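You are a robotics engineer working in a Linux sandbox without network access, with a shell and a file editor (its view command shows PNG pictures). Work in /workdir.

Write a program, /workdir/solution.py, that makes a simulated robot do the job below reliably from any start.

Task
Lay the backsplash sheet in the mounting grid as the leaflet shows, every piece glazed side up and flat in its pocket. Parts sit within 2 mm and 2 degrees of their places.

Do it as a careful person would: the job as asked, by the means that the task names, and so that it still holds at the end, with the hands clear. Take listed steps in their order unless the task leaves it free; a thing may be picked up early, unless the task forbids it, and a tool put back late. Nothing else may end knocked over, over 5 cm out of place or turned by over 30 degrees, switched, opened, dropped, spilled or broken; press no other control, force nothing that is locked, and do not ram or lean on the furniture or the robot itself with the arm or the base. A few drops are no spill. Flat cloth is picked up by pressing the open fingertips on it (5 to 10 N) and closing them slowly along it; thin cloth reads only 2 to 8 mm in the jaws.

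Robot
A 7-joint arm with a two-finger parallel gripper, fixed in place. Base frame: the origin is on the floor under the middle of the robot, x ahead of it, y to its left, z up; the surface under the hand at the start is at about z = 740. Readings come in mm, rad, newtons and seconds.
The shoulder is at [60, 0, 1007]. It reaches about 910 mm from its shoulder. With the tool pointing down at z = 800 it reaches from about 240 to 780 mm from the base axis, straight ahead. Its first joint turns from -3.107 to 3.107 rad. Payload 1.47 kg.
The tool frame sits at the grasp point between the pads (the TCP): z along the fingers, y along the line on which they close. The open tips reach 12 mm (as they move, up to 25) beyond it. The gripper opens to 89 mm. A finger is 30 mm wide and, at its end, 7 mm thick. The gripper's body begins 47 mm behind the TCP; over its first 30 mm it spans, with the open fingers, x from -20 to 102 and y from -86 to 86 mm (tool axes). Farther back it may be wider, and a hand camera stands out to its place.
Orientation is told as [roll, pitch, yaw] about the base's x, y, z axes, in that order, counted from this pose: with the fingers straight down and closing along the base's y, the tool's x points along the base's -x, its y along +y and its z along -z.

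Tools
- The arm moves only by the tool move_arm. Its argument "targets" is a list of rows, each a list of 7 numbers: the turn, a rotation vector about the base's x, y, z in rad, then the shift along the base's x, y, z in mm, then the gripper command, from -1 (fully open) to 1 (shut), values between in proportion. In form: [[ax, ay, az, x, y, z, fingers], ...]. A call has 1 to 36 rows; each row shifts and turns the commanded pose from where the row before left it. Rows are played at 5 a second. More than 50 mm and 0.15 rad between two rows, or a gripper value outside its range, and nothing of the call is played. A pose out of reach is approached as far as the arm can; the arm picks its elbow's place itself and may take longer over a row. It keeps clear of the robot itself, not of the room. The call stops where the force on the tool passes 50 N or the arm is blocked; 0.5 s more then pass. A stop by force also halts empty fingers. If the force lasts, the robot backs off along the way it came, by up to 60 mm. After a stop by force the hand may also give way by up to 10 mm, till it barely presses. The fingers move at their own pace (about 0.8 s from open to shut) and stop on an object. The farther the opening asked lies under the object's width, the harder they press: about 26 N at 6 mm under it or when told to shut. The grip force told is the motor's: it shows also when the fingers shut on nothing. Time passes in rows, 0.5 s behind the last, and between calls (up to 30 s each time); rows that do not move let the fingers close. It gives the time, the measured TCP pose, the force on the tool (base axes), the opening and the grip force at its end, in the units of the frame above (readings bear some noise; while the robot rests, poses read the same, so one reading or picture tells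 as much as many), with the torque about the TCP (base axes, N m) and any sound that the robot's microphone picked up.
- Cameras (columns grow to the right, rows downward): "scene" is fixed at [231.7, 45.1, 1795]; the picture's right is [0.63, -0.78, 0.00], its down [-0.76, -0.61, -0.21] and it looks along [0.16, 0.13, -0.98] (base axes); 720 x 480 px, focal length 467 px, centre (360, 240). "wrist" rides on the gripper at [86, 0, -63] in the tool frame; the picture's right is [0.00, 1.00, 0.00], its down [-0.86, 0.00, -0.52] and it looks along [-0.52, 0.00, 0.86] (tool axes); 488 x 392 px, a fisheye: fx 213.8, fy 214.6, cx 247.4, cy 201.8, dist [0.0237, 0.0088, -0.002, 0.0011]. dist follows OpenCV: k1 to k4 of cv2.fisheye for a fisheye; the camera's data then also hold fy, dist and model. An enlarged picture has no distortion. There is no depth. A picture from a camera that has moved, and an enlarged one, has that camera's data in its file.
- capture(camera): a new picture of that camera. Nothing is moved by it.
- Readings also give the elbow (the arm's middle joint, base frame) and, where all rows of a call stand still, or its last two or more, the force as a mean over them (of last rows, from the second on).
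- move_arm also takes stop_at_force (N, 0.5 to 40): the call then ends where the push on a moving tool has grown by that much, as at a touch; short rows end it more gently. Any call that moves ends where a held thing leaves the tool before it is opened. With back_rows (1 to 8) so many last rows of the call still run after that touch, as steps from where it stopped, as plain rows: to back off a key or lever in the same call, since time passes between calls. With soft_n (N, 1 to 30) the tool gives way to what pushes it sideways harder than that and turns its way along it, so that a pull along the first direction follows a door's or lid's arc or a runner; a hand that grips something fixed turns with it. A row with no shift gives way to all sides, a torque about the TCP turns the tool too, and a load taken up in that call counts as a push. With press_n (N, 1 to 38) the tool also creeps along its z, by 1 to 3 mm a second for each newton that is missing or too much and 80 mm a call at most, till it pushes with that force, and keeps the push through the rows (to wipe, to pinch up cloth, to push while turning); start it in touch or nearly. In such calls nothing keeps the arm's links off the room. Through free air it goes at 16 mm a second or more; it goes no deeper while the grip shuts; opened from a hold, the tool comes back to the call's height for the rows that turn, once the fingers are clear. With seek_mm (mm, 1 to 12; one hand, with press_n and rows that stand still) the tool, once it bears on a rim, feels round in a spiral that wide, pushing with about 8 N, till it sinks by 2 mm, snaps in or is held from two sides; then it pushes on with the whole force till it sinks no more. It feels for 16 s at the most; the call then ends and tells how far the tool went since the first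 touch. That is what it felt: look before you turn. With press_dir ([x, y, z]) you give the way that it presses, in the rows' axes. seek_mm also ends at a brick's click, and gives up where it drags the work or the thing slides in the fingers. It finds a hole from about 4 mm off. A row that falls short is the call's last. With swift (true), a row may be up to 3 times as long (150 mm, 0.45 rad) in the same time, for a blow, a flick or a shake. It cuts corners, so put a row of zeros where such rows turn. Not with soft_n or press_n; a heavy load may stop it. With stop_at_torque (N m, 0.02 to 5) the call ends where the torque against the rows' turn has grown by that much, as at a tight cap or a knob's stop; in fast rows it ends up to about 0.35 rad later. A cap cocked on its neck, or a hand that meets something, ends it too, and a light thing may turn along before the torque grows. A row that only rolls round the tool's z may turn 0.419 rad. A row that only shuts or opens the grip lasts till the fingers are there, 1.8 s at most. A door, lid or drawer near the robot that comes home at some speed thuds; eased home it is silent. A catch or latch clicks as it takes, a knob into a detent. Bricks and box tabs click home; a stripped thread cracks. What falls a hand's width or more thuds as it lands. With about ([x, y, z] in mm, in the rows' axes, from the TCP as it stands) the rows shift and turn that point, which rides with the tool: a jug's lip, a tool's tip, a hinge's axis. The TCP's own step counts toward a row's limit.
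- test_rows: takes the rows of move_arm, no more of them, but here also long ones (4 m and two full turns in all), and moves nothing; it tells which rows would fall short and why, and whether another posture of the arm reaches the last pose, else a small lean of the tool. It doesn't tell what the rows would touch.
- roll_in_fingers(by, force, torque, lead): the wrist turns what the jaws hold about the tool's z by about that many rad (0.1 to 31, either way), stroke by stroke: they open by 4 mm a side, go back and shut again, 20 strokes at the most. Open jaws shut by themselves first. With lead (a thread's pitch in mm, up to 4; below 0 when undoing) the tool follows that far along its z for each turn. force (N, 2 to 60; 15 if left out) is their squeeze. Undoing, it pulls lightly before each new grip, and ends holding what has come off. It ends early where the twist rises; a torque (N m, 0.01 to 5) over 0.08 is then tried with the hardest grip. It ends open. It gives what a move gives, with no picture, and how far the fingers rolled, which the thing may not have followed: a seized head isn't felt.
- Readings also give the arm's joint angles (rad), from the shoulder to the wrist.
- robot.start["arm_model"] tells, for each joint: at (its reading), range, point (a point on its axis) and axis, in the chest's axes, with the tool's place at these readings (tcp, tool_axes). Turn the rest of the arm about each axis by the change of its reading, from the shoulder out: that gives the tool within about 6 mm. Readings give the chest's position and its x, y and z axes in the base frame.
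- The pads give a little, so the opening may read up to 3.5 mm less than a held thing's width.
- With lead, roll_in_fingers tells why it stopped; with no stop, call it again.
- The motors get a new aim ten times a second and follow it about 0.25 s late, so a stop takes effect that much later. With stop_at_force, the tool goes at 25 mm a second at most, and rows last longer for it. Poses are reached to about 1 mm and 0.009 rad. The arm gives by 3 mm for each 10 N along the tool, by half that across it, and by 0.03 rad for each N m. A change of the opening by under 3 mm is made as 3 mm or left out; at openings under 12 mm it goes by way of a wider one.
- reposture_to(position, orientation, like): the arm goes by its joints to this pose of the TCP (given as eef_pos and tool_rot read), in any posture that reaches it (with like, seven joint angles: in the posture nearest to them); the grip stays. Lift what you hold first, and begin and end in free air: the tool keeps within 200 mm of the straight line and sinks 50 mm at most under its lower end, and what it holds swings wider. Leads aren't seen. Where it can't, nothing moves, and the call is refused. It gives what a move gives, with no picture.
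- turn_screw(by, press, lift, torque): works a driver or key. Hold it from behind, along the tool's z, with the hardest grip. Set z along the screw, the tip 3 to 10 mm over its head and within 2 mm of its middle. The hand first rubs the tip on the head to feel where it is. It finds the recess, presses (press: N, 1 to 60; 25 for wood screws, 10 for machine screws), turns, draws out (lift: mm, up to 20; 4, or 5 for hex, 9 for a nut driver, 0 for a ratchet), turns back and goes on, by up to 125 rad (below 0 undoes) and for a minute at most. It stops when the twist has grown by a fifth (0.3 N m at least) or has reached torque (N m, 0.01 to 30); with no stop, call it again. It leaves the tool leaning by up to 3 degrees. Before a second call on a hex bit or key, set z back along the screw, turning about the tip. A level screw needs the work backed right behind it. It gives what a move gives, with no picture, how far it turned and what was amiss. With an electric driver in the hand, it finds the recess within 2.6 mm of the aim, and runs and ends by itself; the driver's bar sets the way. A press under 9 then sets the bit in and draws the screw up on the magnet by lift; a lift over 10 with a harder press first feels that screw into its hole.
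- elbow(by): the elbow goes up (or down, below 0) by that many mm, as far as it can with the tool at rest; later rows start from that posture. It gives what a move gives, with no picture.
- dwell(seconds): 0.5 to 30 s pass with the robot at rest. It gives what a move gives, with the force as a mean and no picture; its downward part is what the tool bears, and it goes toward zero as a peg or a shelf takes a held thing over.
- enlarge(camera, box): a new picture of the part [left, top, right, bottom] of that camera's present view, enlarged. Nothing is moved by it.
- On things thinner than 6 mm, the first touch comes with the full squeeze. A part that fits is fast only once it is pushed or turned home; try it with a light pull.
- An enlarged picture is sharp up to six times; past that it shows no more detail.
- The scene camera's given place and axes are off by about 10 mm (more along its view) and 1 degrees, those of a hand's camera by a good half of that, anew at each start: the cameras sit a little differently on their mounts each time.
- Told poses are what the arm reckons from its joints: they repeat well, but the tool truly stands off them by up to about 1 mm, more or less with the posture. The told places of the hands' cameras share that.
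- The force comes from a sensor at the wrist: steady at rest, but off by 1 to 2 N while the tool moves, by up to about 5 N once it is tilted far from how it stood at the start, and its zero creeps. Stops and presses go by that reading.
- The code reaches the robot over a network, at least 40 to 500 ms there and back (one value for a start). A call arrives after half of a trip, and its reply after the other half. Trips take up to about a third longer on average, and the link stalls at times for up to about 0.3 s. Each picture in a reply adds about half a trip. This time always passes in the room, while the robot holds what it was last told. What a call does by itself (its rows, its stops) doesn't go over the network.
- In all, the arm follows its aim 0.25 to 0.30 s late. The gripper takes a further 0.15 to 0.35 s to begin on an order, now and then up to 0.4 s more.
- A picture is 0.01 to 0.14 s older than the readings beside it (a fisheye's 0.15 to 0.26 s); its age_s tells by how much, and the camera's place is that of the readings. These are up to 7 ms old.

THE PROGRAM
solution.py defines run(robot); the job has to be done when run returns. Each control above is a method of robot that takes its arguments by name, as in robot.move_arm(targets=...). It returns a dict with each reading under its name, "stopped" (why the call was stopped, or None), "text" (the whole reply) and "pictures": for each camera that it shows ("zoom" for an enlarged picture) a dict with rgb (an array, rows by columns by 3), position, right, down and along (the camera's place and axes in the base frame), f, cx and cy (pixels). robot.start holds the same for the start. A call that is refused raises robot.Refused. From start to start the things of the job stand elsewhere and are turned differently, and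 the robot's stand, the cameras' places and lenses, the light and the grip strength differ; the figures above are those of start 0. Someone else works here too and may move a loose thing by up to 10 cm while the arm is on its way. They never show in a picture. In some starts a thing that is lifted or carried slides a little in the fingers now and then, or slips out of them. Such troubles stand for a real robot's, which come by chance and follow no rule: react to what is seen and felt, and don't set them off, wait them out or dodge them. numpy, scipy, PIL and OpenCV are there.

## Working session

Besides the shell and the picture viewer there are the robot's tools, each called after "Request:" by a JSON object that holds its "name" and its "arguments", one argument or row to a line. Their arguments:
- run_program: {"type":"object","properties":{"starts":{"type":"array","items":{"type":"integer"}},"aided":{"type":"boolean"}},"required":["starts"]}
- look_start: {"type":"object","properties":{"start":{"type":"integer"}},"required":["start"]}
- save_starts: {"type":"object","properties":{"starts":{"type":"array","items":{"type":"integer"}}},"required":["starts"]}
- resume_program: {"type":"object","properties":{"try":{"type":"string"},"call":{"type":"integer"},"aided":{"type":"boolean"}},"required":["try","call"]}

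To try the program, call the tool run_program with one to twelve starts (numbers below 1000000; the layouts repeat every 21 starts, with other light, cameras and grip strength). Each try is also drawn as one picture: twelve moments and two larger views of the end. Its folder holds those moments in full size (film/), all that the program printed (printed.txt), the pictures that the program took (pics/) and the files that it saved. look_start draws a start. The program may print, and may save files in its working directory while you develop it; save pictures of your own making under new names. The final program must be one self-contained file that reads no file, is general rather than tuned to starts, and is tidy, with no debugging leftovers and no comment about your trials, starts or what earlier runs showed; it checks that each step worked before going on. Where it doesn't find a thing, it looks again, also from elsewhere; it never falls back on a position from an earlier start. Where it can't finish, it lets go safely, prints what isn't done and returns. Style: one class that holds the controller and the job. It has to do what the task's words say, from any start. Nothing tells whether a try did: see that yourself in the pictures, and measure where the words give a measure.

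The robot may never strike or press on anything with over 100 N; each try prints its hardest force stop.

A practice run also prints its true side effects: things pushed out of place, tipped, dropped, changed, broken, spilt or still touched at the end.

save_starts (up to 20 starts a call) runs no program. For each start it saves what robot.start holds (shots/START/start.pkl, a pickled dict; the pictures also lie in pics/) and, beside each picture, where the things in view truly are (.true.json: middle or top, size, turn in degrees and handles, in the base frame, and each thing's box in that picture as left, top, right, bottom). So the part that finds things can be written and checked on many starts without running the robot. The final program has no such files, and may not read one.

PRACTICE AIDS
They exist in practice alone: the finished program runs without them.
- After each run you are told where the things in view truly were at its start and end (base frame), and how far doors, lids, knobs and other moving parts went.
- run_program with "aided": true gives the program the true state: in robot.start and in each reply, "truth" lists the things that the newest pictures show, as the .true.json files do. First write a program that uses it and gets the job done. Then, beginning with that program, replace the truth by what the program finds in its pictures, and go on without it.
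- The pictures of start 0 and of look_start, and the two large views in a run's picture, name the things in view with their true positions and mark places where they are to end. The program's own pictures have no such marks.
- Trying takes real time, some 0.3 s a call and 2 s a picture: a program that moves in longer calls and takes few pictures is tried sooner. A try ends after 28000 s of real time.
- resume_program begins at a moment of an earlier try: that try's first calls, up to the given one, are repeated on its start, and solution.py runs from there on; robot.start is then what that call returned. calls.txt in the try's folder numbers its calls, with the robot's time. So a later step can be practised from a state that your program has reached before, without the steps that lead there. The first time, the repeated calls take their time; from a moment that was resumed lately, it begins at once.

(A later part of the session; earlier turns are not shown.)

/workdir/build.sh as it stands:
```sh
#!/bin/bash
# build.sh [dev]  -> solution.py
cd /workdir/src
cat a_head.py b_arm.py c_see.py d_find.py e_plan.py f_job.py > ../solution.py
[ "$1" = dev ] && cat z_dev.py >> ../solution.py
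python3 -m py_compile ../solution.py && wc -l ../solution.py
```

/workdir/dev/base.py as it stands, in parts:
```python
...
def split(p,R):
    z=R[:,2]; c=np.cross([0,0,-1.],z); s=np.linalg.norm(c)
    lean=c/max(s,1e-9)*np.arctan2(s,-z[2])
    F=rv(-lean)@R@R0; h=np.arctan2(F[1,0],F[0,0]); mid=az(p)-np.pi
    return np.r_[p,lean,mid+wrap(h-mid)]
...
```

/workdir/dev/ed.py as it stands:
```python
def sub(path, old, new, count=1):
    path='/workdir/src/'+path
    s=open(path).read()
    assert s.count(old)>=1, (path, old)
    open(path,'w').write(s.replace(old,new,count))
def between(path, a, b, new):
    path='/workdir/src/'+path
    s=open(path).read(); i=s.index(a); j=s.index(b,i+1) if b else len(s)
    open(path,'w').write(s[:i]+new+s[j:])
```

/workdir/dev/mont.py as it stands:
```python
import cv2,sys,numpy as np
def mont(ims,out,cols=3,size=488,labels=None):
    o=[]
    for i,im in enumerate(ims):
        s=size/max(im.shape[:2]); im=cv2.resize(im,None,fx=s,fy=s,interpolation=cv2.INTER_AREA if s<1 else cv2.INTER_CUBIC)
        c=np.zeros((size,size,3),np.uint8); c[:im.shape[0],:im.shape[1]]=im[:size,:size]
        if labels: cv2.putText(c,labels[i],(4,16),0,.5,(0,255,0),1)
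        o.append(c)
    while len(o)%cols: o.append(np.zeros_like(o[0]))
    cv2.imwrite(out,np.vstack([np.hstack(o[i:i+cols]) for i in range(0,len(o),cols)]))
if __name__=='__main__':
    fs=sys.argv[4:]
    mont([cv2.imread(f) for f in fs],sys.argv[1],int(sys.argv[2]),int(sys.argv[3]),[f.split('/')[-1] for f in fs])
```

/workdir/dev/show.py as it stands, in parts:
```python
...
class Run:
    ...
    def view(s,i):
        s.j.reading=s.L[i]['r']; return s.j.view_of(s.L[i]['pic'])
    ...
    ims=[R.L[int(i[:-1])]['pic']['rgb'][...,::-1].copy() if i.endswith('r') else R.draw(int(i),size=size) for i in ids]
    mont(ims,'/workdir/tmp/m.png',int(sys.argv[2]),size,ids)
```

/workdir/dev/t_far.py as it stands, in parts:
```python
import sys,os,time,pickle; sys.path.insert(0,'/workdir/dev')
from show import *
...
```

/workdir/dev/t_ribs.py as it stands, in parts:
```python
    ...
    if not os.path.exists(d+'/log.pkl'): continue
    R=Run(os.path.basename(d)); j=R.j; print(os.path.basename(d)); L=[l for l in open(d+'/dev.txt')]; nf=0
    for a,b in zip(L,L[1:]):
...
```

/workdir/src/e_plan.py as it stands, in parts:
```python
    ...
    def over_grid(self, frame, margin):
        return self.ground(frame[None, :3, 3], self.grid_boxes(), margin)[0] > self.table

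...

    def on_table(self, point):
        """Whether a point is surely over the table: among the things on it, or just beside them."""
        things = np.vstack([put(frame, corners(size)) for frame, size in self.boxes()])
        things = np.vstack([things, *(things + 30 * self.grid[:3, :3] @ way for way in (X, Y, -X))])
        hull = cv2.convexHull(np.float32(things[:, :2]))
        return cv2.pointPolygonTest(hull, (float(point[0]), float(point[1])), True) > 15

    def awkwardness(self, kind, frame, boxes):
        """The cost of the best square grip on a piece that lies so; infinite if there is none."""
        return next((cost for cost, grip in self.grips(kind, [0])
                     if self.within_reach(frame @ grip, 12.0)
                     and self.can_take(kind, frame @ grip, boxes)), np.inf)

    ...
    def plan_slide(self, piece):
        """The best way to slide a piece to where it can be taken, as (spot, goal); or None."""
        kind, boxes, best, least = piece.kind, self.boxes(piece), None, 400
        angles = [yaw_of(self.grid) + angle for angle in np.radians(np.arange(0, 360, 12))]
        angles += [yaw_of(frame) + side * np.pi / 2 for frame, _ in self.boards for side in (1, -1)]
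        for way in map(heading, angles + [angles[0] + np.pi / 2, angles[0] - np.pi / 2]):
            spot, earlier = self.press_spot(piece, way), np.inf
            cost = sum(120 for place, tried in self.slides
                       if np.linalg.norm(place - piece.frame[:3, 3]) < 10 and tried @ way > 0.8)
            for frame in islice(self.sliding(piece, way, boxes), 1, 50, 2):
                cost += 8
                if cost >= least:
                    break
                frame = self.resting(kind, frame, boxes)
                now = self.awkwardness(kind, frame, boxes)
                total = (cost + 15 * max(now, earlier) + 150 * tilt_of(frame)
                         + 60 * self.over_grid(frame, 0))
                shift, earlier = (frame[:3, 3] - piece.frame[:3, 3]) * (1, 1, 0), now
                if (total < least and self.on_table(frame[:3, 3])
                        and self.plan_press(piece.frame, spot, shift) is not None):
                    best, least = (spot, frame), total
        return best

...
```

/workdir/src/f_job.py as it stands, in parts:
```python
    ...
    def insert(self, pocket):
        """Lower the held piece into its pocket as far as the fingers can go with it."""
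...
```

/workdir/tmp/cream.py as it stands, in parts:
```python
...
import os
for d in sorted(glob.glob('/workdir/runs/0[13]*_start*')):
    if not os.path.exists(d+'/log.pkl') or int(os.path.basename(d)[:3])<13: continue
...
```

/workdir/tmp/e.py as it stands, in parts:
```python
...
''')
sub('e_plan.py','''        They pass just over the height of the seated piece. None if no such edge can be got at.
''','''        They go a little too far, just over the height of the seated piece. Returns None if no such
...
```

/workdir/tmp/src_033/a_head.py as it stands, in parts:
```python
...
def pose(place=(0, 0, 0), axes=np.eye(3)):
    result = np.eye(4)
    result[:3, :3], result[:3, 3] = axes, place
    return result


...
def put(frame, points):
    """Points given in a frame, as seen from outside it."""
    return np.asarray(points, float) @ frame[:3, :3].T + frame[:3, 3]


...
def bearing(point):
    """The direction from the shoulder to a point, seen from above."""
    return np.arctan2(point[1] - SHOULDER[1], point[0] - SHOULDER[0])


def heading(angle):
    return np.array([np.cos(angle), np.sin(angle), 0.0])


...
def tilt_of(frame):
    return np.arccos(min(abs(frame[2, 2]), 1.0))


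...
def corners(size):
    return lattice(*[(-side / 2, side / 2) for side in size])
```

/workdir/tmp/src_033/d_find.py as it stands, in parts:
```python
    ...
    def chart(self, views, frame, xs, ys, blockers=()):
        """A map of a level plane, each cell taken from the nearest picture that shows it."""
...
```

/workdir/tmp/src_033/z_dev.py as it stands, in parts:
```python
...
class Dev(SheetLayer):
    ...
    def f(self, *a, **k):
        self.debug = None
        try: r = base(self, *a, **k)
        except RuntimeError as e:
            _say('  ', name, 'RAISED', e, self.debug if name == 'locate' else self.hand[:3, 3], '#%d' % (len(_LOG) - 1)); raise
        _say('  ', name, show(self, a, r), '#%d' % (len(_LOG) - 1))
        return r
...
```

```bash
cd /workdir; python3 - <<'EOF'
import sys; sys.path.insert(0,'/workdir/dev')
from ed import *
sub('e_plan.py','''        """The best way to slide a piece to where it can be taken, as (spot, goal); or None."""
        kind, boxes, best, least = piece.kind, self.boxes(piece), None, 400
''','''        """The best way to slide a piece to where it can be taken, or else nearer to the robot.

        Returns the spot to press on and the goal, or None.
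        """
        kind, boxes, best, least = piece.kind, self.boxes(piece), None, 500
        inward = -heading(bearing(piece.frame[:3, 3]))
''')
sub('e_plan.py','''                total = (cost + 15 * max(now, earlier) + 150 * tilt_of(frame)
                         + 60 * self.over_grid(frame, 0))
                shift, earlier = (frame[:3, 3] - piece.frame[:3, 3]) * (1, 1, 0), now
''','''                shift = (frame[:3, 3] - piece.frame[:3, 3]) * (1, 1, 0)
                total = (cost + min(15 * max(now, earlier), max(500 - 2 * shift @ inward, 350))
                         + 150 * tilt_of(frame) + 60 * self.over_grid(frame, 0))
                earlier = now
''')
EOF
export RMIN=735 RMAX=830; python3 dev/t_far.py 1 25 034_start29 > tmp/a.txt & python3 dev/t_far.py 2 40 034_start29 > tmp/b.txt; wait; cat tmp/a.txt tmp/b.txt; python3 dev/t_slide.py
```

```text
034_start29 True teal [-356.  178.   -7.] yaw -168 r 757 [ 73. -33.] [11. 12.]
034_start29 True teal [-395.  216.   -7.] yaw -158 r 808 [ 36. -62.] [72. -0.]
034_start29 False teal [-390.  176.   -7.] yaw -150 r 770 [ 16. -28.] carry
034_start29 True teal [-362.  200.   -7.] yaw -172 r 779 [ 48. -54.] [22. 10.]
25 1
034_start29 False teal [-422.  155.   -7.] yaw -142 r 767 [ 10. -30.] carry
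034_start29 False teal [-416.  165.   -7.] yaw -167 r 772 [ 51. -23.] carry
034_start29 False teal [-395.  181.   -7.] yaw -163 r 777 [ 32. -36.] carry
034_start29 False teal [-375.  175.   -7.] yaw -146 r 762 [  3. -24.] carry
034_start29 False teal [-413.  172.   -7.] yaw -154 r 776 [ 20. -35.] carry
034_start29 False teal [-435.  186.   -7.] yaw -148 r 800 [ 20. -61.] carry
034_start29 False teal [-414.  186.   -7.] yaw -143 r 790 [  6. -56.] carry
40 7
015_start16 piece [-126.11  -81.11    2.44] yaw 89 tilt 23 boards [array([281.05, -19.84]), array([-271.25,  -34.87])]
   spot [ -0.14 -15.     5.  ] shift [32.  0.  0.] z 761.9 tilt 0 4.4s
   spot [ -4.79 -15.     5.  ] shift [ 19.78 -60.87   0.  ] z 756.6 tilt 13 4.1s
   spot [  3.06 -15.     5.  ] shift [26.77 29.73  0.  ] z 761.9 tilt 0 2.4s
015_start1 piece [-153.25    4.69   -6.9 ] yaw 90 tilt 0 boards [array([-309.  ,   23.13]), array([270.71, -36.5 ])]
   spot [-16.4    0.18   5.  ] shift [  -1.24 -119.99   -0.  ] z 745.1 tilt 0 5.8s
   spot [-16.4    0.18   5.  ] shift [  -1.24 -119.99   -0.  ] z 745.1 tilt 0 5.6s
   spot [-16.4    0.18   5.  ] shift [  -1.24 -119.99   -0.  ] z 745.1 tilt 0 5.5s
016_start1 piece [-238.09  149.51    5.29] yaw 103 tilt 13 boards [array([271.39, -36.29]), array([-308.91,   21.64])]
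   spot [-41.     7.32   5.  ] shift [  3.34 -31.82  -0.  ] z 757.3 tilt 0 4.3s
   spot [-41.    -5.05   5.  ] shift [ 32.36 -23.51  -0.  ] z 757.3 tilt 0 4.1s
   spot [-28.7  15.    5. ] shift [-10.71 -11.89  -0.  ] z 757.3 tilt 0 4.8s
016_start1 piece [-330.46  161.38    3.  ] yaw 113 tilt 17 boards [array([271.39, -36.29]), array([-308.91,   21.64])]
   spot [-15.     4.93   5.  ] shift [ 24.72 -76.08  -0.  ] z 757.3 tilt 0 7.8s
   spot [-15.     1.28   5.  ] shift [ 95.01 -42.3   -0.  ] z 757.3 tilt 0 7.7s
   spot [-15.     9.74   5.  ] shift [ -72.   -124.71   -0.  ] z 757.3 tilt 0 7.8s
016_start19 piece [-414.39  126.85    4.92] yaw 58 tilt 27 boards [array([265.6 ,  -5.68]), array([-291.28,   -2.1 ])]
   spot [ -2.47 -15.     5.  ] shift [  9.89 -30.43  -0.  ] z 757.0 tilt 0 5.4s
   spot [  0.52 -15.     5.  ] shift [ 29.23 -13.02  -0.  ] z 757.0 tilt 0 4.9s
   spot [ -4.65 -15.     5.  ] shift [-36.   -62.35   0.  ] z 745.0 tilt 0 5.4s
016_start2 piece [165.04 120.2    3.23] yaw 117 tilt 19 boards [array([270.08, -12.63]), array([-263.5 ,  -14.37])]
   spot [-15.    11.33   5.  ] shift [-16.06 -17.84   0.  ] z 756.7 tilt 0 4.7s
   spot [-15.     6.54   5.  ] shift [  2.51 -23.87  -0.  ] z 756.7 tilt 0 4.6s
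   spot [-15.     2.78   5.  ] shift [ 25.89 -18.81  -0.  ] z 756.7 tilt 0 4.3s
016_start16 piece [-378.71   68.14    7.52] yaw 166 tilt 4 boards [array([280.93, -20.48]), array([-270.82,  -33.93])]
   spot [-0.64 15.    5.  ] shift [ 29.67 -91.3    0.  ] z 756.6 tilt 0 9.4s
   spot [-15.    2.1   5. ] shift [102.32 -45.55   0.  ] z 756.6 tilt 0 8.3s
   spot [-0.64 15.    5.  ] shift [ 29.67 -91.3    0.  ] z 756.6 tilt 0 9.2s
```

```bash
cd /workdir; cat > tmp/tables.py <<'EOF'
import sys; sys.path.insert(0,'/workdir/dev')
from show import *
import os
seen={}; 
for d in sorted(glob.glob('/workdir/runs/0[13]*_start*'))[::-1]:
    s=int(d.split('start')[1])%21
    if s in seen or not os.path.exists(d+'/dev.txt') or os.path.basename(d)[:3] not in('013','014','015','016','030','033','034'): continue
    try:
        R=Run(os.path.basename(d)); j=R.j
        m=[i for i,e in enumerate(R.L) for f in e['fits'] if f['reaches']==(8,4,2.5)][0]
    except Exception as e: continue
    G=R.L[m]['fits'][0]['out'][0]; V=[R.view(i) for i in(m-1,m,m+1)]
    for v in V: v.blockers=[]
    ch=j.chart(V,G@pose(-Z*12),np.arange(-700,700,3.5),np.arange(-250,350,3.5))
    seen[s]=np.ascontiguousarray(np.uint8(ch.rgb[...,::-1]).transpose(1,0,2)[::-1]); cv2.putText(seen[s],str(s),(4,16),0,.5,(0,255,0),1)
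ims=[seen[k] for k in sorted(seen)]
while len(ims)%4: ims.append(ims[0]*0)
cv2.imwrite('tmp/m.png',np.vstack([np.hstack(ims[i:i+4]) for i in range(0,len(ims),4)]))
EOF
python3 tmp/tables.py && echo ok
```

```text
ok
```

View /workdir/tmp/m.png

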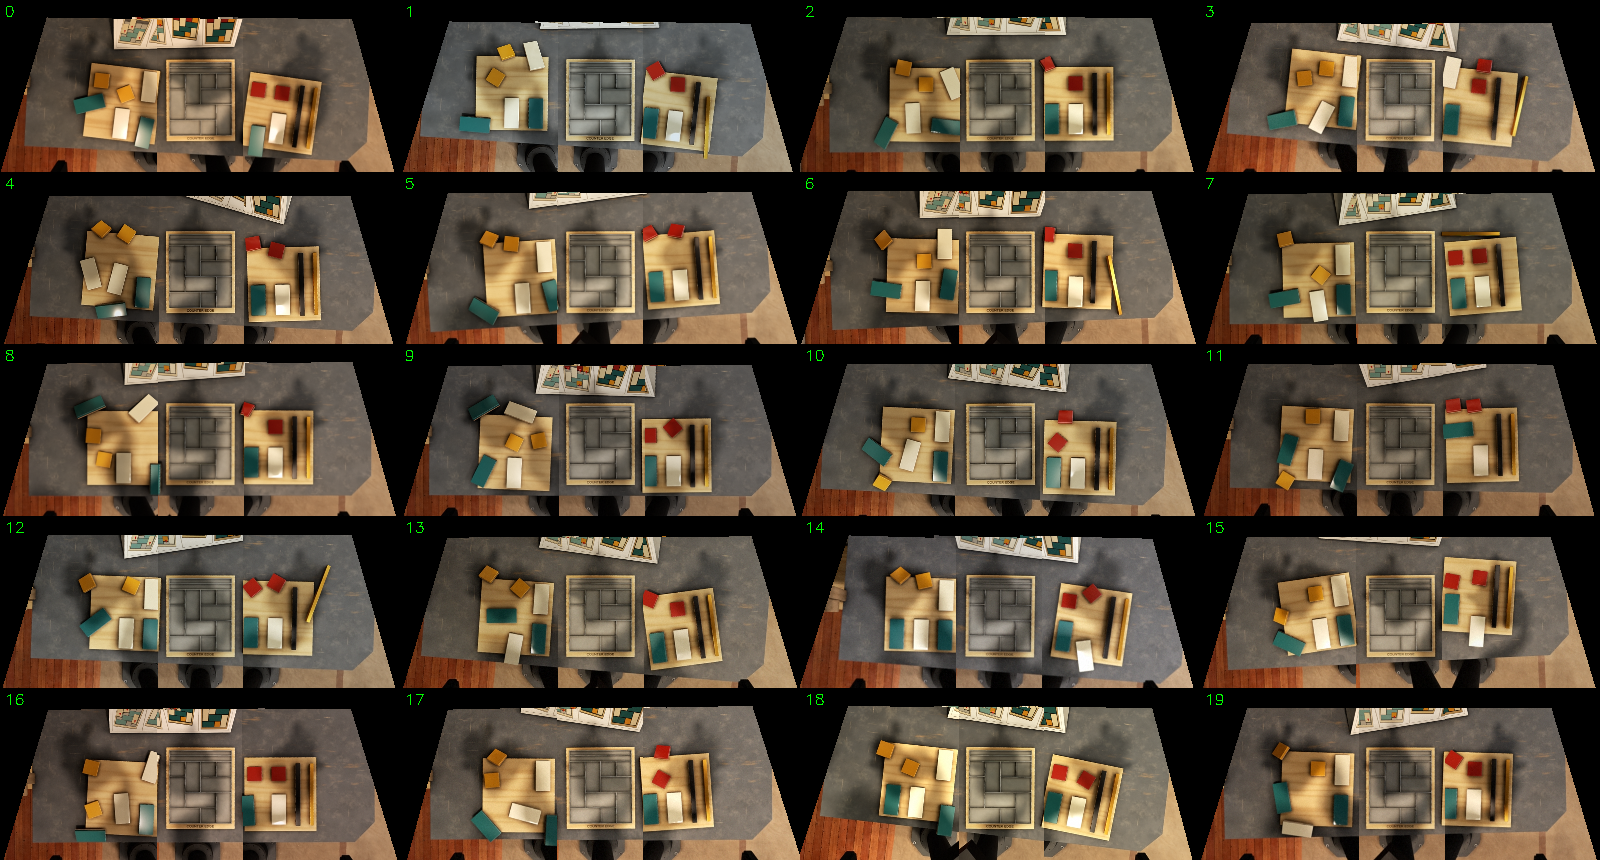

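```bash
cd /workdir; python3 - <<'EOF'
import sys; sys.path.insert(0,'/workdir/dev')
from ed import *
between('e_plan.py','    def on_table(self','    def awkwardness','''    def on_table(self, point):
        """Whether a point is surely over the table: among the things on it, or beside the boards."""
        things = [put(frame, corners(size)) for frame, size in self.boxes()]
        things += [put(frame, corners(size)) + 90 * self.grid[:3, :3] @ way
                   for frame, size in self.boards for way in (X, Y, -X)]
        hull = cv2.convexHull(np.float32(np.vstack(things)[:, :2]))
        return cv2.pointPolygonTest(hull, (float(point[0]), float(point[1])), True) > 15

''')
EOF
export RMIN=735 RMAX=830; python3 dev/t_far.py 1 25 034_start29 > tmp/a.txt & python3 dev/t_far.py 2 40 034_start29 > tmp/b.txt; wait; cat tmp/a.txt tmp/b.txt
```

```text
034_start29 True teal [-356.  178.   -7.] yaw -168 r 757 [ 73. -33.] [11. 12.]
034_start29 True teal [-395.  216.   -7.] yaw -158 r 808 [ 36. -62.] [72. -0.]
034_start29 False teal [-390.  176.   -7.] yaw -150 r 770 [ 16. -28.] carry
034_start29 True teal [-362.  200.   -7.] yaw -172 r 779 [ 48. -54.] [22. 10.]
25 1
034_start29 False teal [-422.  155.   -7.] yaw -142 r 767 [ 10. -30.] carry
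034_start29 False teal [-416.  165.   -7.] yaw -167 r 772 [ 51. -23.] carry
034_start29 False teal [-395.  181.   -7.] yaw -163 r 777 [ 32. -36.] carry
034_start29 False teal [-375.  175.   -7.] yaw -146 r 762 [  3. -24.] carry
034_start29 False teal [-413.  172.   -7.] yaw -154 r 776 [ 20. -35.] carry
034_start29 False teal [-435.  186.   -7.] yaw -148 r 800 [ 20. -61.] carry
034_start29 False teal [-414.  186.   -7.] yaw -143 r 790 [  6. -56.] carry
40 7
```

```bash
cd /workdir; ./build.sh dev
```

```text
1722 ../solution.py
```

Request:
{"name": "run_program", "arguments": {
  "starts": [42,44,45,46,47,48,49,51,53,54]
}}

```text
start 42: the program ran to its end; ended at 647 s after 456 calls; force stops 1, the hardest at 50 N; side effects: none; picture: runs/035_start42/film.png
truly, at the start (base frame, mm): tile mounting grid middle [512.0, 152.0, 748.0], turned -87.0 degrees; herringbone tile middle [396.0, 350.0, 757.0], turned -10.0 degrees; herringbone tile middle [422.0, 429.0, 757.0], turned -4.0 degrees; herringbone tile middle [483.0, 536.0, 757.0], turned 106.0 degrees; herringbone tile middle [548.0, 340.0, 757.0], turned -4.0 degrees; herringbone tile middle [387.0, -56.0, 757.0], turned -5.0 degrees; herringbone tile middle [431.0, -122.0, 757.0], turned -5.0 degrees; accent tile middle [521.0, 418.0, 757.0], turned 114.0 degrees; accent tile middle [556.0, -53.0, 757.0], turned -5.0 degrees; accent tile middle [548.0, -133.0, 757.0], turned -5.0 degrees; accent tile middle [561.0, 500.0, 757.0], turned -4.0 degrees; pencil liner middle [475.0, -189.0, 760.0], turned -5.0 degrees; brass edge trim middle [471.0, -235.0, 758.0], turned -5.0 degrees; trim board middle [480.0, -132.0, 746.0], turned -95.0 degrees
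truly, at the end (base frame, mm): tile mounting grid middle [512.0, 153.0, 748.0], turned -87.0 degrees; herringbone tile middle [472.0, 150.0, 757.0], turned 93.0 degrees; herringbone tile middle [450.0, 71.0, 757.0], turned 3.0 degrees; herringbone tile middle [417.0, 200.0, 757.0], turned 93.0 degrees; herringbone tile middle [549.0, 180.0, 757.0], turned 3.0 degrees; herringbone tile middle [527.0, 101.0, 757.0], turned 93.0 degrees; herringbone tile middle [495.0, 230.0, 757.0], turned 3.0 degrees; accent tile middle [580.0, 78.0, 757.0], turned 93.0 degrees; accent tile middle [578.0, 130.0, 757.0], turned 3.0 degrees; accent tile middle [572.0, 234.0, 757.0], turned 3.0 degrees; accent tile middle [422.0, 122.0, 757.0], turned -87.0 degrees; pencil liner middle [612.0, 158.0, 760.0], turned 93.0 degrees; brass edge trim middle [630.0, 159.0, 758.0], turned 93.0 degrees; trim board middle [480.0, -132.0, 746.0], turned -95.0 degrees; backsplash leaflet middle [784.0, 261.0, 873.0], turned -86.0 degrees
Looking again: the trim piece isn't where it was seen
Looking again: the trim piece isn't where it was seen
Looking again: the trim piece didn't go into its pocket
The sheet is laid.

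start 44: the program ran to its end; ended at 552 s after 374 calls; force stops 0; side effects: none; picture: runs/035_start44/film.png
truly, at the start (base frame, mm): tile mounting grid middle [418.0, 436.0, 748.0], turned -45.0 degrees; herringbone tile middle [219.0, 512.0, 757.0], turned 128.0 degrees; herringbone tile middle [161.0, 611.0, 757.0], turned 47.0 degrees; herringbone tile middle [61.0, 640.0, 755.0], turned 18.0 degrees; herringbone tile middle [334.0, 599.0, 757.0], turned 68.0 degrees; herringbone tile middle [505.0, 261.0, 757.0], turned 45.0 degrees; herringbone tile middle [562.0, 205.0, 757.0], turned 45.0 degrees; accent tile middle [270.0, 659.0, 757.0], turned 44.0 degrees; accent tile middle [620.0, 404.0, 755.0], turned 159.0 degrees; accent tile middle [645.0, 288.0, 757.0], turned 45.0 degrees; accent tile middle [257.0, 750.0, 757.0], turned -57.0 degrees; pencil liner middle [642.0, 195.0, 760.0], turned 45.0 degrees; brass edge trim middle [675.0, 163.0, 758.0], turned 45.0 degrees; trim board middle [601.0, 236.0, 746.0], turned -45.0 degrees
truly, at the end (base frame, mm): tile mounting grid middle [418.0, 436.0, 748.0], turned -45.0 degrees; herringbone tile middle [390.0, 408.0, 757.0], turned 135.0 degrees; herringbone tile middle [427.0, 481.0, 757.0], turned 45.0 degrees; herringbone tile middle [316.0, 408.0, 757.0], turned 135.0 degrees; herringbone tile middle [428.0, 334.0, 757.0], turned 45.0 degrees; herringbone tile middle [464.0, 407.0, 757.0], turned -45.0 degrees; herringbone tile middle [353.0, 481.0, 757.0], turned 45.0 degrees; accent tile middle [519.0, 426.0, 757.0], turned 45.0 degrees; accent tile middle [482.0, 463.0, 757.0], turned 135.0 degrees; accent tile middle [409.0, 536.0, 757.0], turned 45.0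 degrees; accent tile middle [372.0, 352.0, 757.0], turned -45.0 degrees; pencil liner middle [489.0, 506.0, 760.0], turned 135.0 degrees; brass edge trim middle [502.0, 520.0, 758.0], turned 135.0 degrees; trim board middle [601.0, 236.0, 746.0], turned -45.0 degrees; backsplash leaflet middle [661.0, 649.0, 873.0], turned -45.0 degrees; tile board middle [221.0, 611.0, 746.0], turned -46.0 degrees
The sheet is laid.

start 45: the program ran to its end; ended at 497 s after 370 calls; force stops 0; side effects: none; picture: runs/035_start45/film.png
truly, at the start (base frame, mm): tile mounting grid middle [491.0, 18.0, 748.0], turned -85.0 degrees; herringbone tile middle [439.0, 209.0, 757.0], turned -1.0 degrees; herringbone tile middle [412.0, 288.0, 757.0], turned 158.0 degrees; herringbone tile middle [390.0, 419.0, 756.0], turned -71.0 degrees; herringbone tile middle [571.0, 207.0, 757.0], turned -1.0 degrees; herringbone tile middle [442.0, -173.0, 757.0], turned 0.0 degrees; herringbone tile middle [597.0, -157.0, 757.0], turned 173.0 degrees; accent tile middle [574.0, 287.0, 757.0], turned -1.0 degrees; accent tile middle [630.0, -265.0, 753.0], turned -93.0 degrees; accent tile middle [560.0, -253.0, 757.0], turned 0.0 degrees; accent tile middle [535.0, 356.0, 757.0], turned -79.0 degrees; pencil liner middle [492.0, -316.0, 760.0], turned 0.0 degrees; brass edge trim middle [509.0, -394.0, 753.0], turned -8.0 degrees; tile board middle [506.0, 288.0, 746.0], turned -91.0 degrees; backsplash leaflet middle [771.0, 47.0, 873.0], turned -91.0 degrees
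truly, at the end (base frame, mm): tile mounting grid middle [491.0, 18.0, 748.0], turned -85.0 degrees; herringbone tile middle [451.0, 15.0, 757.0], turned -85.0 degrees; herringbone tile middle [471.0, 95.0, 757.0], turned -175.0 degrees; herringbone tile middle [396.0, 63.0, 757.0], turned -85.0 degrees; herringbone tile middle [527.0, 48.0, 757.0], turned 5.0 degrees; herringbone tile middle [507.0, -33.0, 757.0], turned -85.0 degrees; herringbone tile middle [432.0, -64.0, 757.0], turned -175.0 degrees; accent tile middle [401.0, -15.0, 757.0], turned 5.0 degrees; accent tile middle [558.0, -2.0, 757.0], turned -85.0 degrees; accent tile middle [549.0, 101.0, 757.0], turned 5.0 degrees; accent tile middle [562.0, -54.0, 757.0], turned -86.0 degrees; pencil liner middle [591.0, 27.0, 760.0], turned -85.0 degrees; brass edge trim middle [609.0, 28.0, 758.0], turned -86.0 degrees; trim board middle [492.0, -258.0, 746.0], turned -90.0 degrees; tile board middle [506.0, 288.0, 746.0], turned -91.0 degrees; backsplash leaflet middle [771.0, 47.0, 873.0], turned -91.0 degrees
Looking again: the red piece isn't where it was seen
The sheet is laid.

start 46: the program ran to its end; ended at 1242 s after 753 calls; force stops 0; side effects: none; picture: runs/035_start46/film.png
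truly, at the start (base frame, mm): tile mounting grid middle [446.0, 407.0, 748.0], turned -42.0 degrees; herringbone tile middle [249.0, 497.0, 757.0], turned 43.0 degrees; herringbone tile middle [217.0, 587.0, 757.0], turned -147.0 degrees; herringbone tile middle [130.0, 523.0, 754.0], turned -34.0 degrees; herringbone tile middle [164.0, 659.0, 757.0], turned 63.0 degrees; herringbone tile middle [537.0, 198.0, 757.0], turned 49.0 degrees; herringbone tile middle [597.0, 146.0, 757.0], turned 49.0 degrees; accent tile middle [338.0, 677.0, 757.0], turned 104.0 degrees; accent tile middle [649.0, 351.0, 753.0], turned -31.0 degrees; accent tile middle [691.0, 280.0, 757.0], turned 123.0 degrees; accent tile middle [289.0, 745.0, 755.0], turned -82.0 degrees; pencil liner middle [678.0, 143.0, 760.0], turned 49.0 degrees; brass edge trim middle [713.0, 113.0, 758.0], turned 49.0 degrees; trim board middle [634.0, 181.0, 746.0], turned -41.0 degrees
truly, at the end (base frame, mm): tile mounting grid middle [446.0, 407.0, 748.0], turned -42.0 degrees; herringbone tile middle [493.0, 381.0, 757.0], turned -42.0 degrees; herringbone tile middle [379.0, 449.0, 757.0], turned -132.0 degrees; herringbone tile middle [346.0, 374.0, 757.0], turned -42.0 degrees; herringbone tile middle [460.0, 306.0, 757.0], turned 48.0 degrees; herringbone tile middle [420.0, 377.0, 757.0], turned -42.0 degrees; herringbone tile middle [453.0, 453.0, 757.0], turned 48.0 degrees; accent tile middle [547.0, 402.0, 757.0], turned 47.0 degrees; accent tile middle [431.0, 507.0, 757.0], turned -43.0 degrees; accent tile middle [508.0, 438.0, 757.0], turned 138.0 degrees; accent tile middle [404.0, 321.0, 757.0], turned -132.0 degrees; pencil liner middle [514.0, 481.0, 760.0], turned -42.0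 degrees; brass edge trim middle [525.0, 495.0, 758.0], turned -42.0 degrees; trim board middle [634.0, 181.0, 746.0], turned -41.0 degrees; tile board middle [242.0, 601.0, 746.0], turned -47.0 degrees; backsplash leaflet middle [741.0, 561.0, 873.0], turned -58.0 degrees
Looking again: the liner piece has slipped out
Looking again: no loose red piece is in sight
Looking again: the amber piece didn't go into its pocket
Looking again: stopped in row 2: the held thing left the tool; the commanded pose is now the measured one
Looking again: the jaws missed the amber piece
Looking again: the amber piece didn't go into its pocket
Looking again: stopped in row 2: the held thing left the tool; the commanded pose is now the measured one
Looking again: the jaws missed the amber piece
Looking again: the amber piece didn't go into its pocket
Looking again: the jaws missed the amber piece
Looking again: the jaws missed the amber piece
The sheet is laid.

start 47: the program ran to its end; ended at 741 s after 514 calls; force stops 0; side effects: none; picture: runs/035_start47/film.png
truly, at the start (base frame, mm): tile mounting grid middle [385.0, 318.0, 748.0], turned -49.0 degrees; herringbone tile middle [208.0, 397.0, 757.0], turned 57.0 degrees; herringbone tile middle [137.0, 465.0, 757.0], turned 45.0 degrees; herringbone tile middle [18.0, 534.0, 755.0], turned -76.0 degrees; herringbone tile middle [287.0, 502.0, 757.0], turned 45.0 degrees; herringbone tile middle [484.0, 135.0, 757.0], turned 46.0 degrees; herringbone tile middle [541.0, 79.0, 757.0], turned 46.0 degrees; accent tile middle [211.0, 680.0, 754.0], turned -72.0 degrees; accent tile middle [598.0, 275.0, 755.0], turned -18.0 degrees; accent tile middle [667.0, 210.0, 755.0], turned 28.0 degrees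; accent tile middle [247.0, 612.0, 757.0], turned 35.0 degrees; pencil liner middle [621.0, 71.0, 760.0], turned 46.0 degrees; brass edge trim middle [654.0, 39.0, 758.0], turned 46.0 degrees; tile board middle [184.0, 512.0, 746.0], turned -45.0 degrees; trim board middle [579.0, 111.0, 746.0], turned -44.0 degrees
truly, at the end (base frame, mm): tile mounting grid middle [385.0, 318.0, 748.0], turned -49.0 degrees; herringbone tile middle [429.0, 287.0, 757.0], turned -49.0 degrees; herringbone tile middle [324.0, 367.0, 757.0], turned 42.0 degrees; herringbone tile middle [282.0, 296.0, 757.0], turned -49.0 degrees; herringbone tile middle [387.0, 215.0, 757.0], turned 41.0 degrees; herringbone tile middle [355.0, 292.0, 757.0], turned 132.0 degrees; herringbone tile middle [397.0, 362.0, 757.0], turned 42.0 degrees; accent tile middle [333.0, 238.0, 757.0], turned 131.0 degrees; accent tile middle [381.0, 419.0, 757.0], turned -49.0 degrees; accent tile middle [450.0, 341.0, 757.0], turned 41.0 degrees; accent tile middle [485.0, 302.0, 757.0], turned 42.0 degrees; pencil liner middle [460.0, 384.0, 760.0], turned 132.0 degrees; brass edge trim middle [474.0, 396.0, 758.0], turned 132.0 degrees; tile board middle [184.0, 512.0, 746.0], turned -45.0 degrees; trim board middle [579.0, 111.0, 746.0], turned -44.0 degrees; backsplash leaflet middle [603.0, 585.0, 873.0], turned -41.0 degrees
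Looking again: the teal piece isn't where it was seen
Looking again: the teal piece has slipped out
Looking again: the teal piece isn't where it was seen
Looking again: the cream piece has slipped out
Looking again: the red piece has slipped out
Looking again: the red piece has slipped out
Looking again: the jaws missed the red piece
Looking again: the amber piece has slipped out
The sheet is laid.

start 48: the program ran to its end; ended at 638 s after 387 calls; force stops 0; side effects: none; picture: runs/035_start48/film.png
truly, at the start (base frame, mm): tile mounting grid middle [345.0, 367.0, 748.0], turned -47.0 degrees; herringbone tile middle [187.0, 477.0, 757.0], turned -146.0 degrees; herringbone tile middle [101.0, 514.0, 757.0], turned 41.0 degrees; herringbone tile middle [33.0, 616.0, 757.0], turned -55.0 degrees; herringbone tile middle [277.0, 577.0, 757.0], turned 42.0 degrees; herringbone tile middle [435.0, 204.0, 757.0], turned 41.0 degrees; herringbone tile middle [479.0, 128.0, 757.0], turned 41.0 degrees; accent tile middle [188.0, 588.0, 757.0], turned -45.0 degrees; accent tile middle [554.0, 327.0, 757.0], turned -53.0 degrees; accent tile middle [577.0, 221.0, 757.0], turned 41.0 degrees; accent tile middle [148.0, 737.0, 753.0], turned -100.0 degrees; pencil liner middle [567.0, 129.0, 760.0], turned 41.0 degrees; brass edge trim middle [581.0, 47.0, 756.0], turned -125.0 degrees; tile board middle [150.0, 558.0, 746.0], turned -49.0 degrees; backsplash leaflet middle [504.0, 616.0, 873.0], turned -46.0 degrees
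truly, at the end (base frame, mm): tile mounting grid middle [345.0, 367.0, 748.0], turned -47.0 degrees; herringbone tile middle [316.0, 339.0, 757.0], turned -47.0 degrees; herringbone tile middle [282.0, 415.0, 757.0], turned 42.0 degrees; herringbone tile middle [242.0, 342.0, 757.0], turned -47.0 degrees; herringbone tile middle [350.0, 265.0, 757.0], turned 43.0 degrees; herringbone tile middle [389.0, 336.0, 757.0], turned 133.0 degrees; herringbone tile middle [356.0, 412.0, 757.0], turned 43.0 degrees; accent tile middle [445.0, 353.0, 757.0], turned -47.0 degrees; accent tile middle [410.0, 391.0, 757.0], turned -47.0 degrees; accent tile middle [339.0, 468.0, 757.0], turned 43.0 degrees; accent tile middle [296.0, 285.0, 757.0], turned -138.0 degrees; pencil liner middle [419.0, 434.0, 760.0], turned 133.0 degrees; brass edge trim middle [432.0, 447.0, 758.0], turned -47.0 degrees; trim board middle [529.0, 173.0, 746.0], turned -49.0 degrees; backsplash leaflet middle [504.0, 616.0, 873.0], turned -46.0 degrees
Looking again: the liner piece isn't where it was seen
The sheet is laid.

start 49: the program ran to its end; ended at 609 s after 387 calls; force stops 0; side effects: none; picture: runs/035_start49/film.png
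truly, at the start (base frame, mm): tile mounting grid middle [348.0, 436.0, 748.0], turned -45.0 degrees; herringbone tile middle [138.0, 516.0, 757.0], turned 46.0 degrees; herringbone tile middle [65.0, 560.0, 757.0], turned 54.0 degrees; herringbone tile middle [2.0, 658.0, 757.0], turned -35.0 degrees; herringbone tile middle [229.0, 611.0, 757.0], turned 46.0 degrees; herringbone tile middle [445.0, 239.0, 757.0], turned 49.0 degrees; herringbone tile middle [506.0, 187.0, 757.0], turned 49.0 degrees; accent tile middle [141.0, 627.0, 757.0], turned 97.0 degrees; accent tile middle [521.0, 328.0, 757.0], turned 49.0 degrees; accent tile middle [582.0, 276.0, 757.0], turned 49.0 degrees; accent tile middle [144.0, 797.0, 753.0], turned -30.0 degrees; pencil liner middle [586.0, 184.0, 760.0], turned 49.0 degrees; brass edge trim middle [612.0, 356.0, 746.0], turned -45.0 degrees; trim board middle [542.0, 221.0, 746.0], turned -41.0 degrees
truly, at the end (base frame, mm): tile mounting grid middle [289.0, 426.0, 748.0], turned -45.0 degrees; herringbone tile middle [261.0, 398.0, 757.0], turned 135.0 degrees; herringbone tile middle [297.0, 472.0, 757.0], turned 45.0 degrees; herringbone tile middle [187.0, 398.0, 757.0], turned -45.0 degrees; herringbone tile middle [298.0, 324.0, 757.0], turned 45.0 degrees; herringbone tile middle [335.0, 398.0, 757.0], turned 135.0 degrees; herringbone tile middle [224.0, 471.0, 757.0], turned 45.0 degrees; accent tile middle [390.0, 416.0, 757.0], turned 45.0 degrees; accent tile middle [280.0, 527.0, 757.0], turned 45.0 degrees; accent tile middle [353.0, 453.0, 757.0], turned 45.0 degrees; accent tile middle [243.0, 343.0, 757.0], turned -45.0 degrees; pencil liner middle [360.0, 497.0, 760.0], turned 135.0 degrees; brass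 edge trim middle [373.0, 509.0, 758.0], turned 135.0 degrees; trim board middle [542.0, 222.0, 746.0], turned -41.0 degrees; tile board middle [126.0, 619.0, 746.0], turned -44.0 degrees; backsplash leaflet middle [533.0, 655.0, 873.0], turned -36.0 degrees
Looking again: the grid has been moved
The sheet is laid.

start 51: the program ran to its end; ended at 559 s after 394 calls; force stops 0; side effects: none; picture: runs/035_start51/film.png
truly, at the start (base frame, mm): tile mounting grid middle [348.0, 435.0, 748.0], turned -45.0 degrees; herringbone tile middle [-1.0, 655.0, 757.0], turned -161.0 degrees; herringbone tile middle [66.0, 581.0, 757.0], turned 43.0 degrees; herringbone tile middle [147.0, 809.0, 752.0], turned -14.0 degrees; herringbone tile middle [223.0, 708.0, 754.0], turned -66.0 degrees; herringbone tile middle [411.0, 245.0, 757.0], turned 46.0 degrees; herringbone tile middle [468.0, 190.0, 757.0], turned 46.0 degrees; accent tile middle [137.0, 652.0, 757.0], turned -70.0 degrees; accent tile middle [493.0, 330.0, 757.0], turned 46.0 degrees; accent tile middle [567.0, 293.0, 757.0], turned 177.0 degrees; accent tile middle [199.0, 599.0, 757.0], turned 57.0 degrees; pencil liner middle [548.0, 182.0, 760.0], turned 46.0 degrees; brass edge trim middle [581.0, 150.0, 758.0], turned 46.0 degrees; trim board middle [507.0, 222.0, 746.0], turned -44.0 degrees; backsplash leaflet middle [523.0, 634.0, 873.0], turned -46.0 degrees
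truly, at the end (base frame, mm): tile mounting grid middle [348.0, 435.0, 748.0], turned -45.0 degrees; herringbone tile middle [320.0, 407.0, 757.0], turned -45.0 degrees; herringbone tile middle [356.0, 480.0, 757.0], turned 45.0 degrees; herringbone tile middle [246.0, 406.0, 757.0], turned -44.0 degrees; herringbone tile middle [357.0, 334.0, 757.0], turned -135.0 degrees; herringbone tile middle [393.0, 407.0, 757.0], turned 135.0 degrees; herringbone tile middle [283.0, 480.0, 757.0], turned 45.0 degrees; accent tile middle [302.0, 351.0, 757.0], turned -134.0 degrees; accent tile middle [338.0, 535.0, 757.0], turned 45.0 degrees; accent tile middle [411.0, 463.0, 757.0], turned -135.0 degrees; accent tile middle [448.0, 426.0, 757.0], turned 46.0 degrees; pencil liner middle [418.0, 506.0, 760.0], turned 135.0 degrees; brass edge trim middle [431.0, 519.0, 758.0], turned 135.0 degrees; trim board middle [507.0, 222.0, 746.0], turned -44.0 degrees; backsplash leaflet middle [523.0, 634.0, 873.0], turned -46.0 degrees
Looking again: the red piece isn't where it was seen
The sheet is laid.

start 53: the program ran to its end; ended at 649 s after 477 calls; force stops 0; side effects: none; picture: runs/035_start53/film.png
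truly, at the start (base frame, mm): tile mounting grid middle [366.0, 391.0, 748.0], turned -44.0 degrees; herringbone tile middle [143.0, 463.0, 757.0], turned 24.0 degrees; herringbone tile middle [106.0, 551.0, 757.0], turned 43.0 degrees; herringbone tile middle [73.0, 649.0, 757.0], turned -151.0 degrees; herringbone tile middle [257.0, 583.0, 757.0], turned 43.0 degrees; herringbone tile middle [546.0, 279.0, 757.0], turned -38.0 degrees; herringbone tile middle [531.0, 155.0, 757.0], turned 48.0 degrees; accent tile middle [210.0, 671.0, 757.0], turned -44.0 degrees; accent tile middle [592.0, 351.0, 753.0], turned 57.0 degrees; accent tile middle [641.0, 303.0, 754.0], turned -123.0 degrees; accent tile middle [-2.0, 581.0, 757.0], turned 105.0 degrees; pencil liner middle [612.0, 149.0, 760.0], turned 48.0 degrees; brass edge trim middle [646.0, 118.0, 758.0], turned 48.0 degrees; tile board middle [154.0, 596.0, 746.0], turned -47.0 degrees; trim board middle [569.0, 188.0, 746.0], turned -42.0 degrees
truly, at the end (base frame, mm): tile mounting grid middle [365.0, 391.0, 748.0], turned -44.0 degrees; herringbone tile middle [411.0, 364.0, 757.0], turned -44.0 degrees; herringbone tile middle [373.0, 436.0, 757.0], turned 46.0 degrees; herringbone tile middle [264.0, 361.0, 757.0], turned -44.0 degrees; herringbone tile middle [376.0, 290.0, 757.0], turned 46.0 degrees; herringbone tile middle [338.0, 363.0, 757.0], turned 136.0 degrees; herringbone tile middle [300.0, 435.0, 757.0], turned 46.0 degrees; accent tile middle [466.0, 383.0, 757.0], turned -44.0 degrees; accent tile middle [429.0, 419.0, 757.0], turned 47.0 degrees; accent tile middle [354.0, 492.0, 757.0], turned -44.0 degrees; accent tile middle [320.0, 308.0, 757.0], turned 46.0 degrees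; pencil liner middle [435.0, 463.0, 760.0], turned 136.0 degrees; brass edge trim middle [447.0, 476.0, 758.0], turned 136.0 degrees; trim board middle [569.0, 188.0, 746.0], turned -42.0 degrees; backsplash leaflet middle [648.0, 570.0, 873.0], turned -35.0 degrees
truly, parts that move: kettle switch turns from 0 (shut) to 14 (open) degrees: 0 at the start, 0 to 0 on the way, 0 at the end
Looking again: the cream piece has slipped out
Looking again: the red piece didn't go into its pocket
Looking again: the red piece has slipped out
The sheet is laid.

start 54: the program ran to its end; ended at 258 s after 133 calls; force stops 0; side effects: none; picture: runs/035_start54/film.png
truly, at the start (base frame, mm): tile mounting grid middle [404.0, 434.0, 748.0], turned -43.0 degrees; herringbone tile middle [229.0, 515.0, 757.0], turned 45.0 degrees; herringbone tile middle [173.0, 571.0, 757.0], turned 45.0 degrees; herringbone tile middle [123.0, 666.0, 757.0], turned -6.0 degrees; herringbone tile middle [322.0, 608.0, 757.0], turned 45.0 degrees; herringbone tile middle [501.0, 271.0, 757.0], turned 46.0 degrees; herringbone tile middle [559.0, 215.0, 757.0], turned 46.0 degrees; accent tile middle [292.0, 675.0, 757.0], turned -67.0 degrees; accent tile middle [606.0, 376.0, 757.0], turned 86.0 degrees; accent tile middle [675.0, 333.0, 757.0], turned -162.0 degrees; accent tile middle [192.0, 783.0, 753.0], turned -17.0 degrees; pencil liner middle [639.0, 207.0, 760.0], turned 46.0 degrees; brass edge trim middle [754.0, 215.0, 755.0], turned 25.0 degrees; trim board middle [597.0, 247.0, 746.0], turned -44.0 degrees
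truly, at the end (base frame, mm): tile mounting grid middle [404.0, 434.0, 748.0], turned -43.0 degrees; herringbone tile middle [229.0, 515.0, 757.0], turned 45.0 degrees; herringbone tile middle [173.0, 571.0, 757.0], turned 45.0 degrees; herringbone tile middle [123.0, 666.0, 757.0], turned -6.0 degrees; herringbone tile middle [322.0, 608.0, 757.0], turned 45.0 degrees; herringbone tile middle [501.0, 271.0, 757.0], turned 46.0 degrees; herringbone tile middle [559.0, 215.0, 757.0], turned 46.0 degrees; accent tile middle [292.0, 675.0, 757.0], turned -67.0 degrees; accent tile middle [606.0, 376.0, 757.0], turned 86.0 degrees; accent tile middle [675.0, 333.0, 757.0], turned -162.0 degrees; accent tile middle [192.0, 783.0, 753.0], turned -17.0 degrees; pencil liner middle [639.0, 207.0, 760.0], turned 46.0 degrees; brass edge trim middle [754.0, 215.0, 755.0], turned 25.0 degrees; tile board middle [219.0, 618.0, 746.0], turned -45.0 degrees; backsplash leaflet middle [570.0, 721.0, 873.0], turned -34.0 degrees; tea towel middle [-39.0, 1004.0, 883.0], its own corners [[-172.0, 1009.0, 884.0], [-28.0, 875.0, 884.0], [88.0, 997.0, 883.0], [-56.0, 1131.0, 883.0]], 100% lying open
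Looking again: the trim piece isn't where it was seen
Looking again: the trim piece isn't where it was seen
Looking again: the trim piece isn't where it was seen
Looking again: the trim piece isn't where it was seen
Looking again: the trim piece isn't where it was seen
Looking again: the trim piece isn't where it was seen
Looking again: the trim piece isn't where it was seen
Looking again: the trim piece isn't where it was seen
Looking again: the trim piece isn't where it was seen
Looking again: the trim piece isn't where it was seen
Looking again: the trim piece isn't where it was seen
Looking again: the trim piece isn't where it was seen
Stopped: a trim piece couldn't be laid
Not laid: trim, liner, teal, teal, teal, cream, cream, cream, red, red, amber, amber
```

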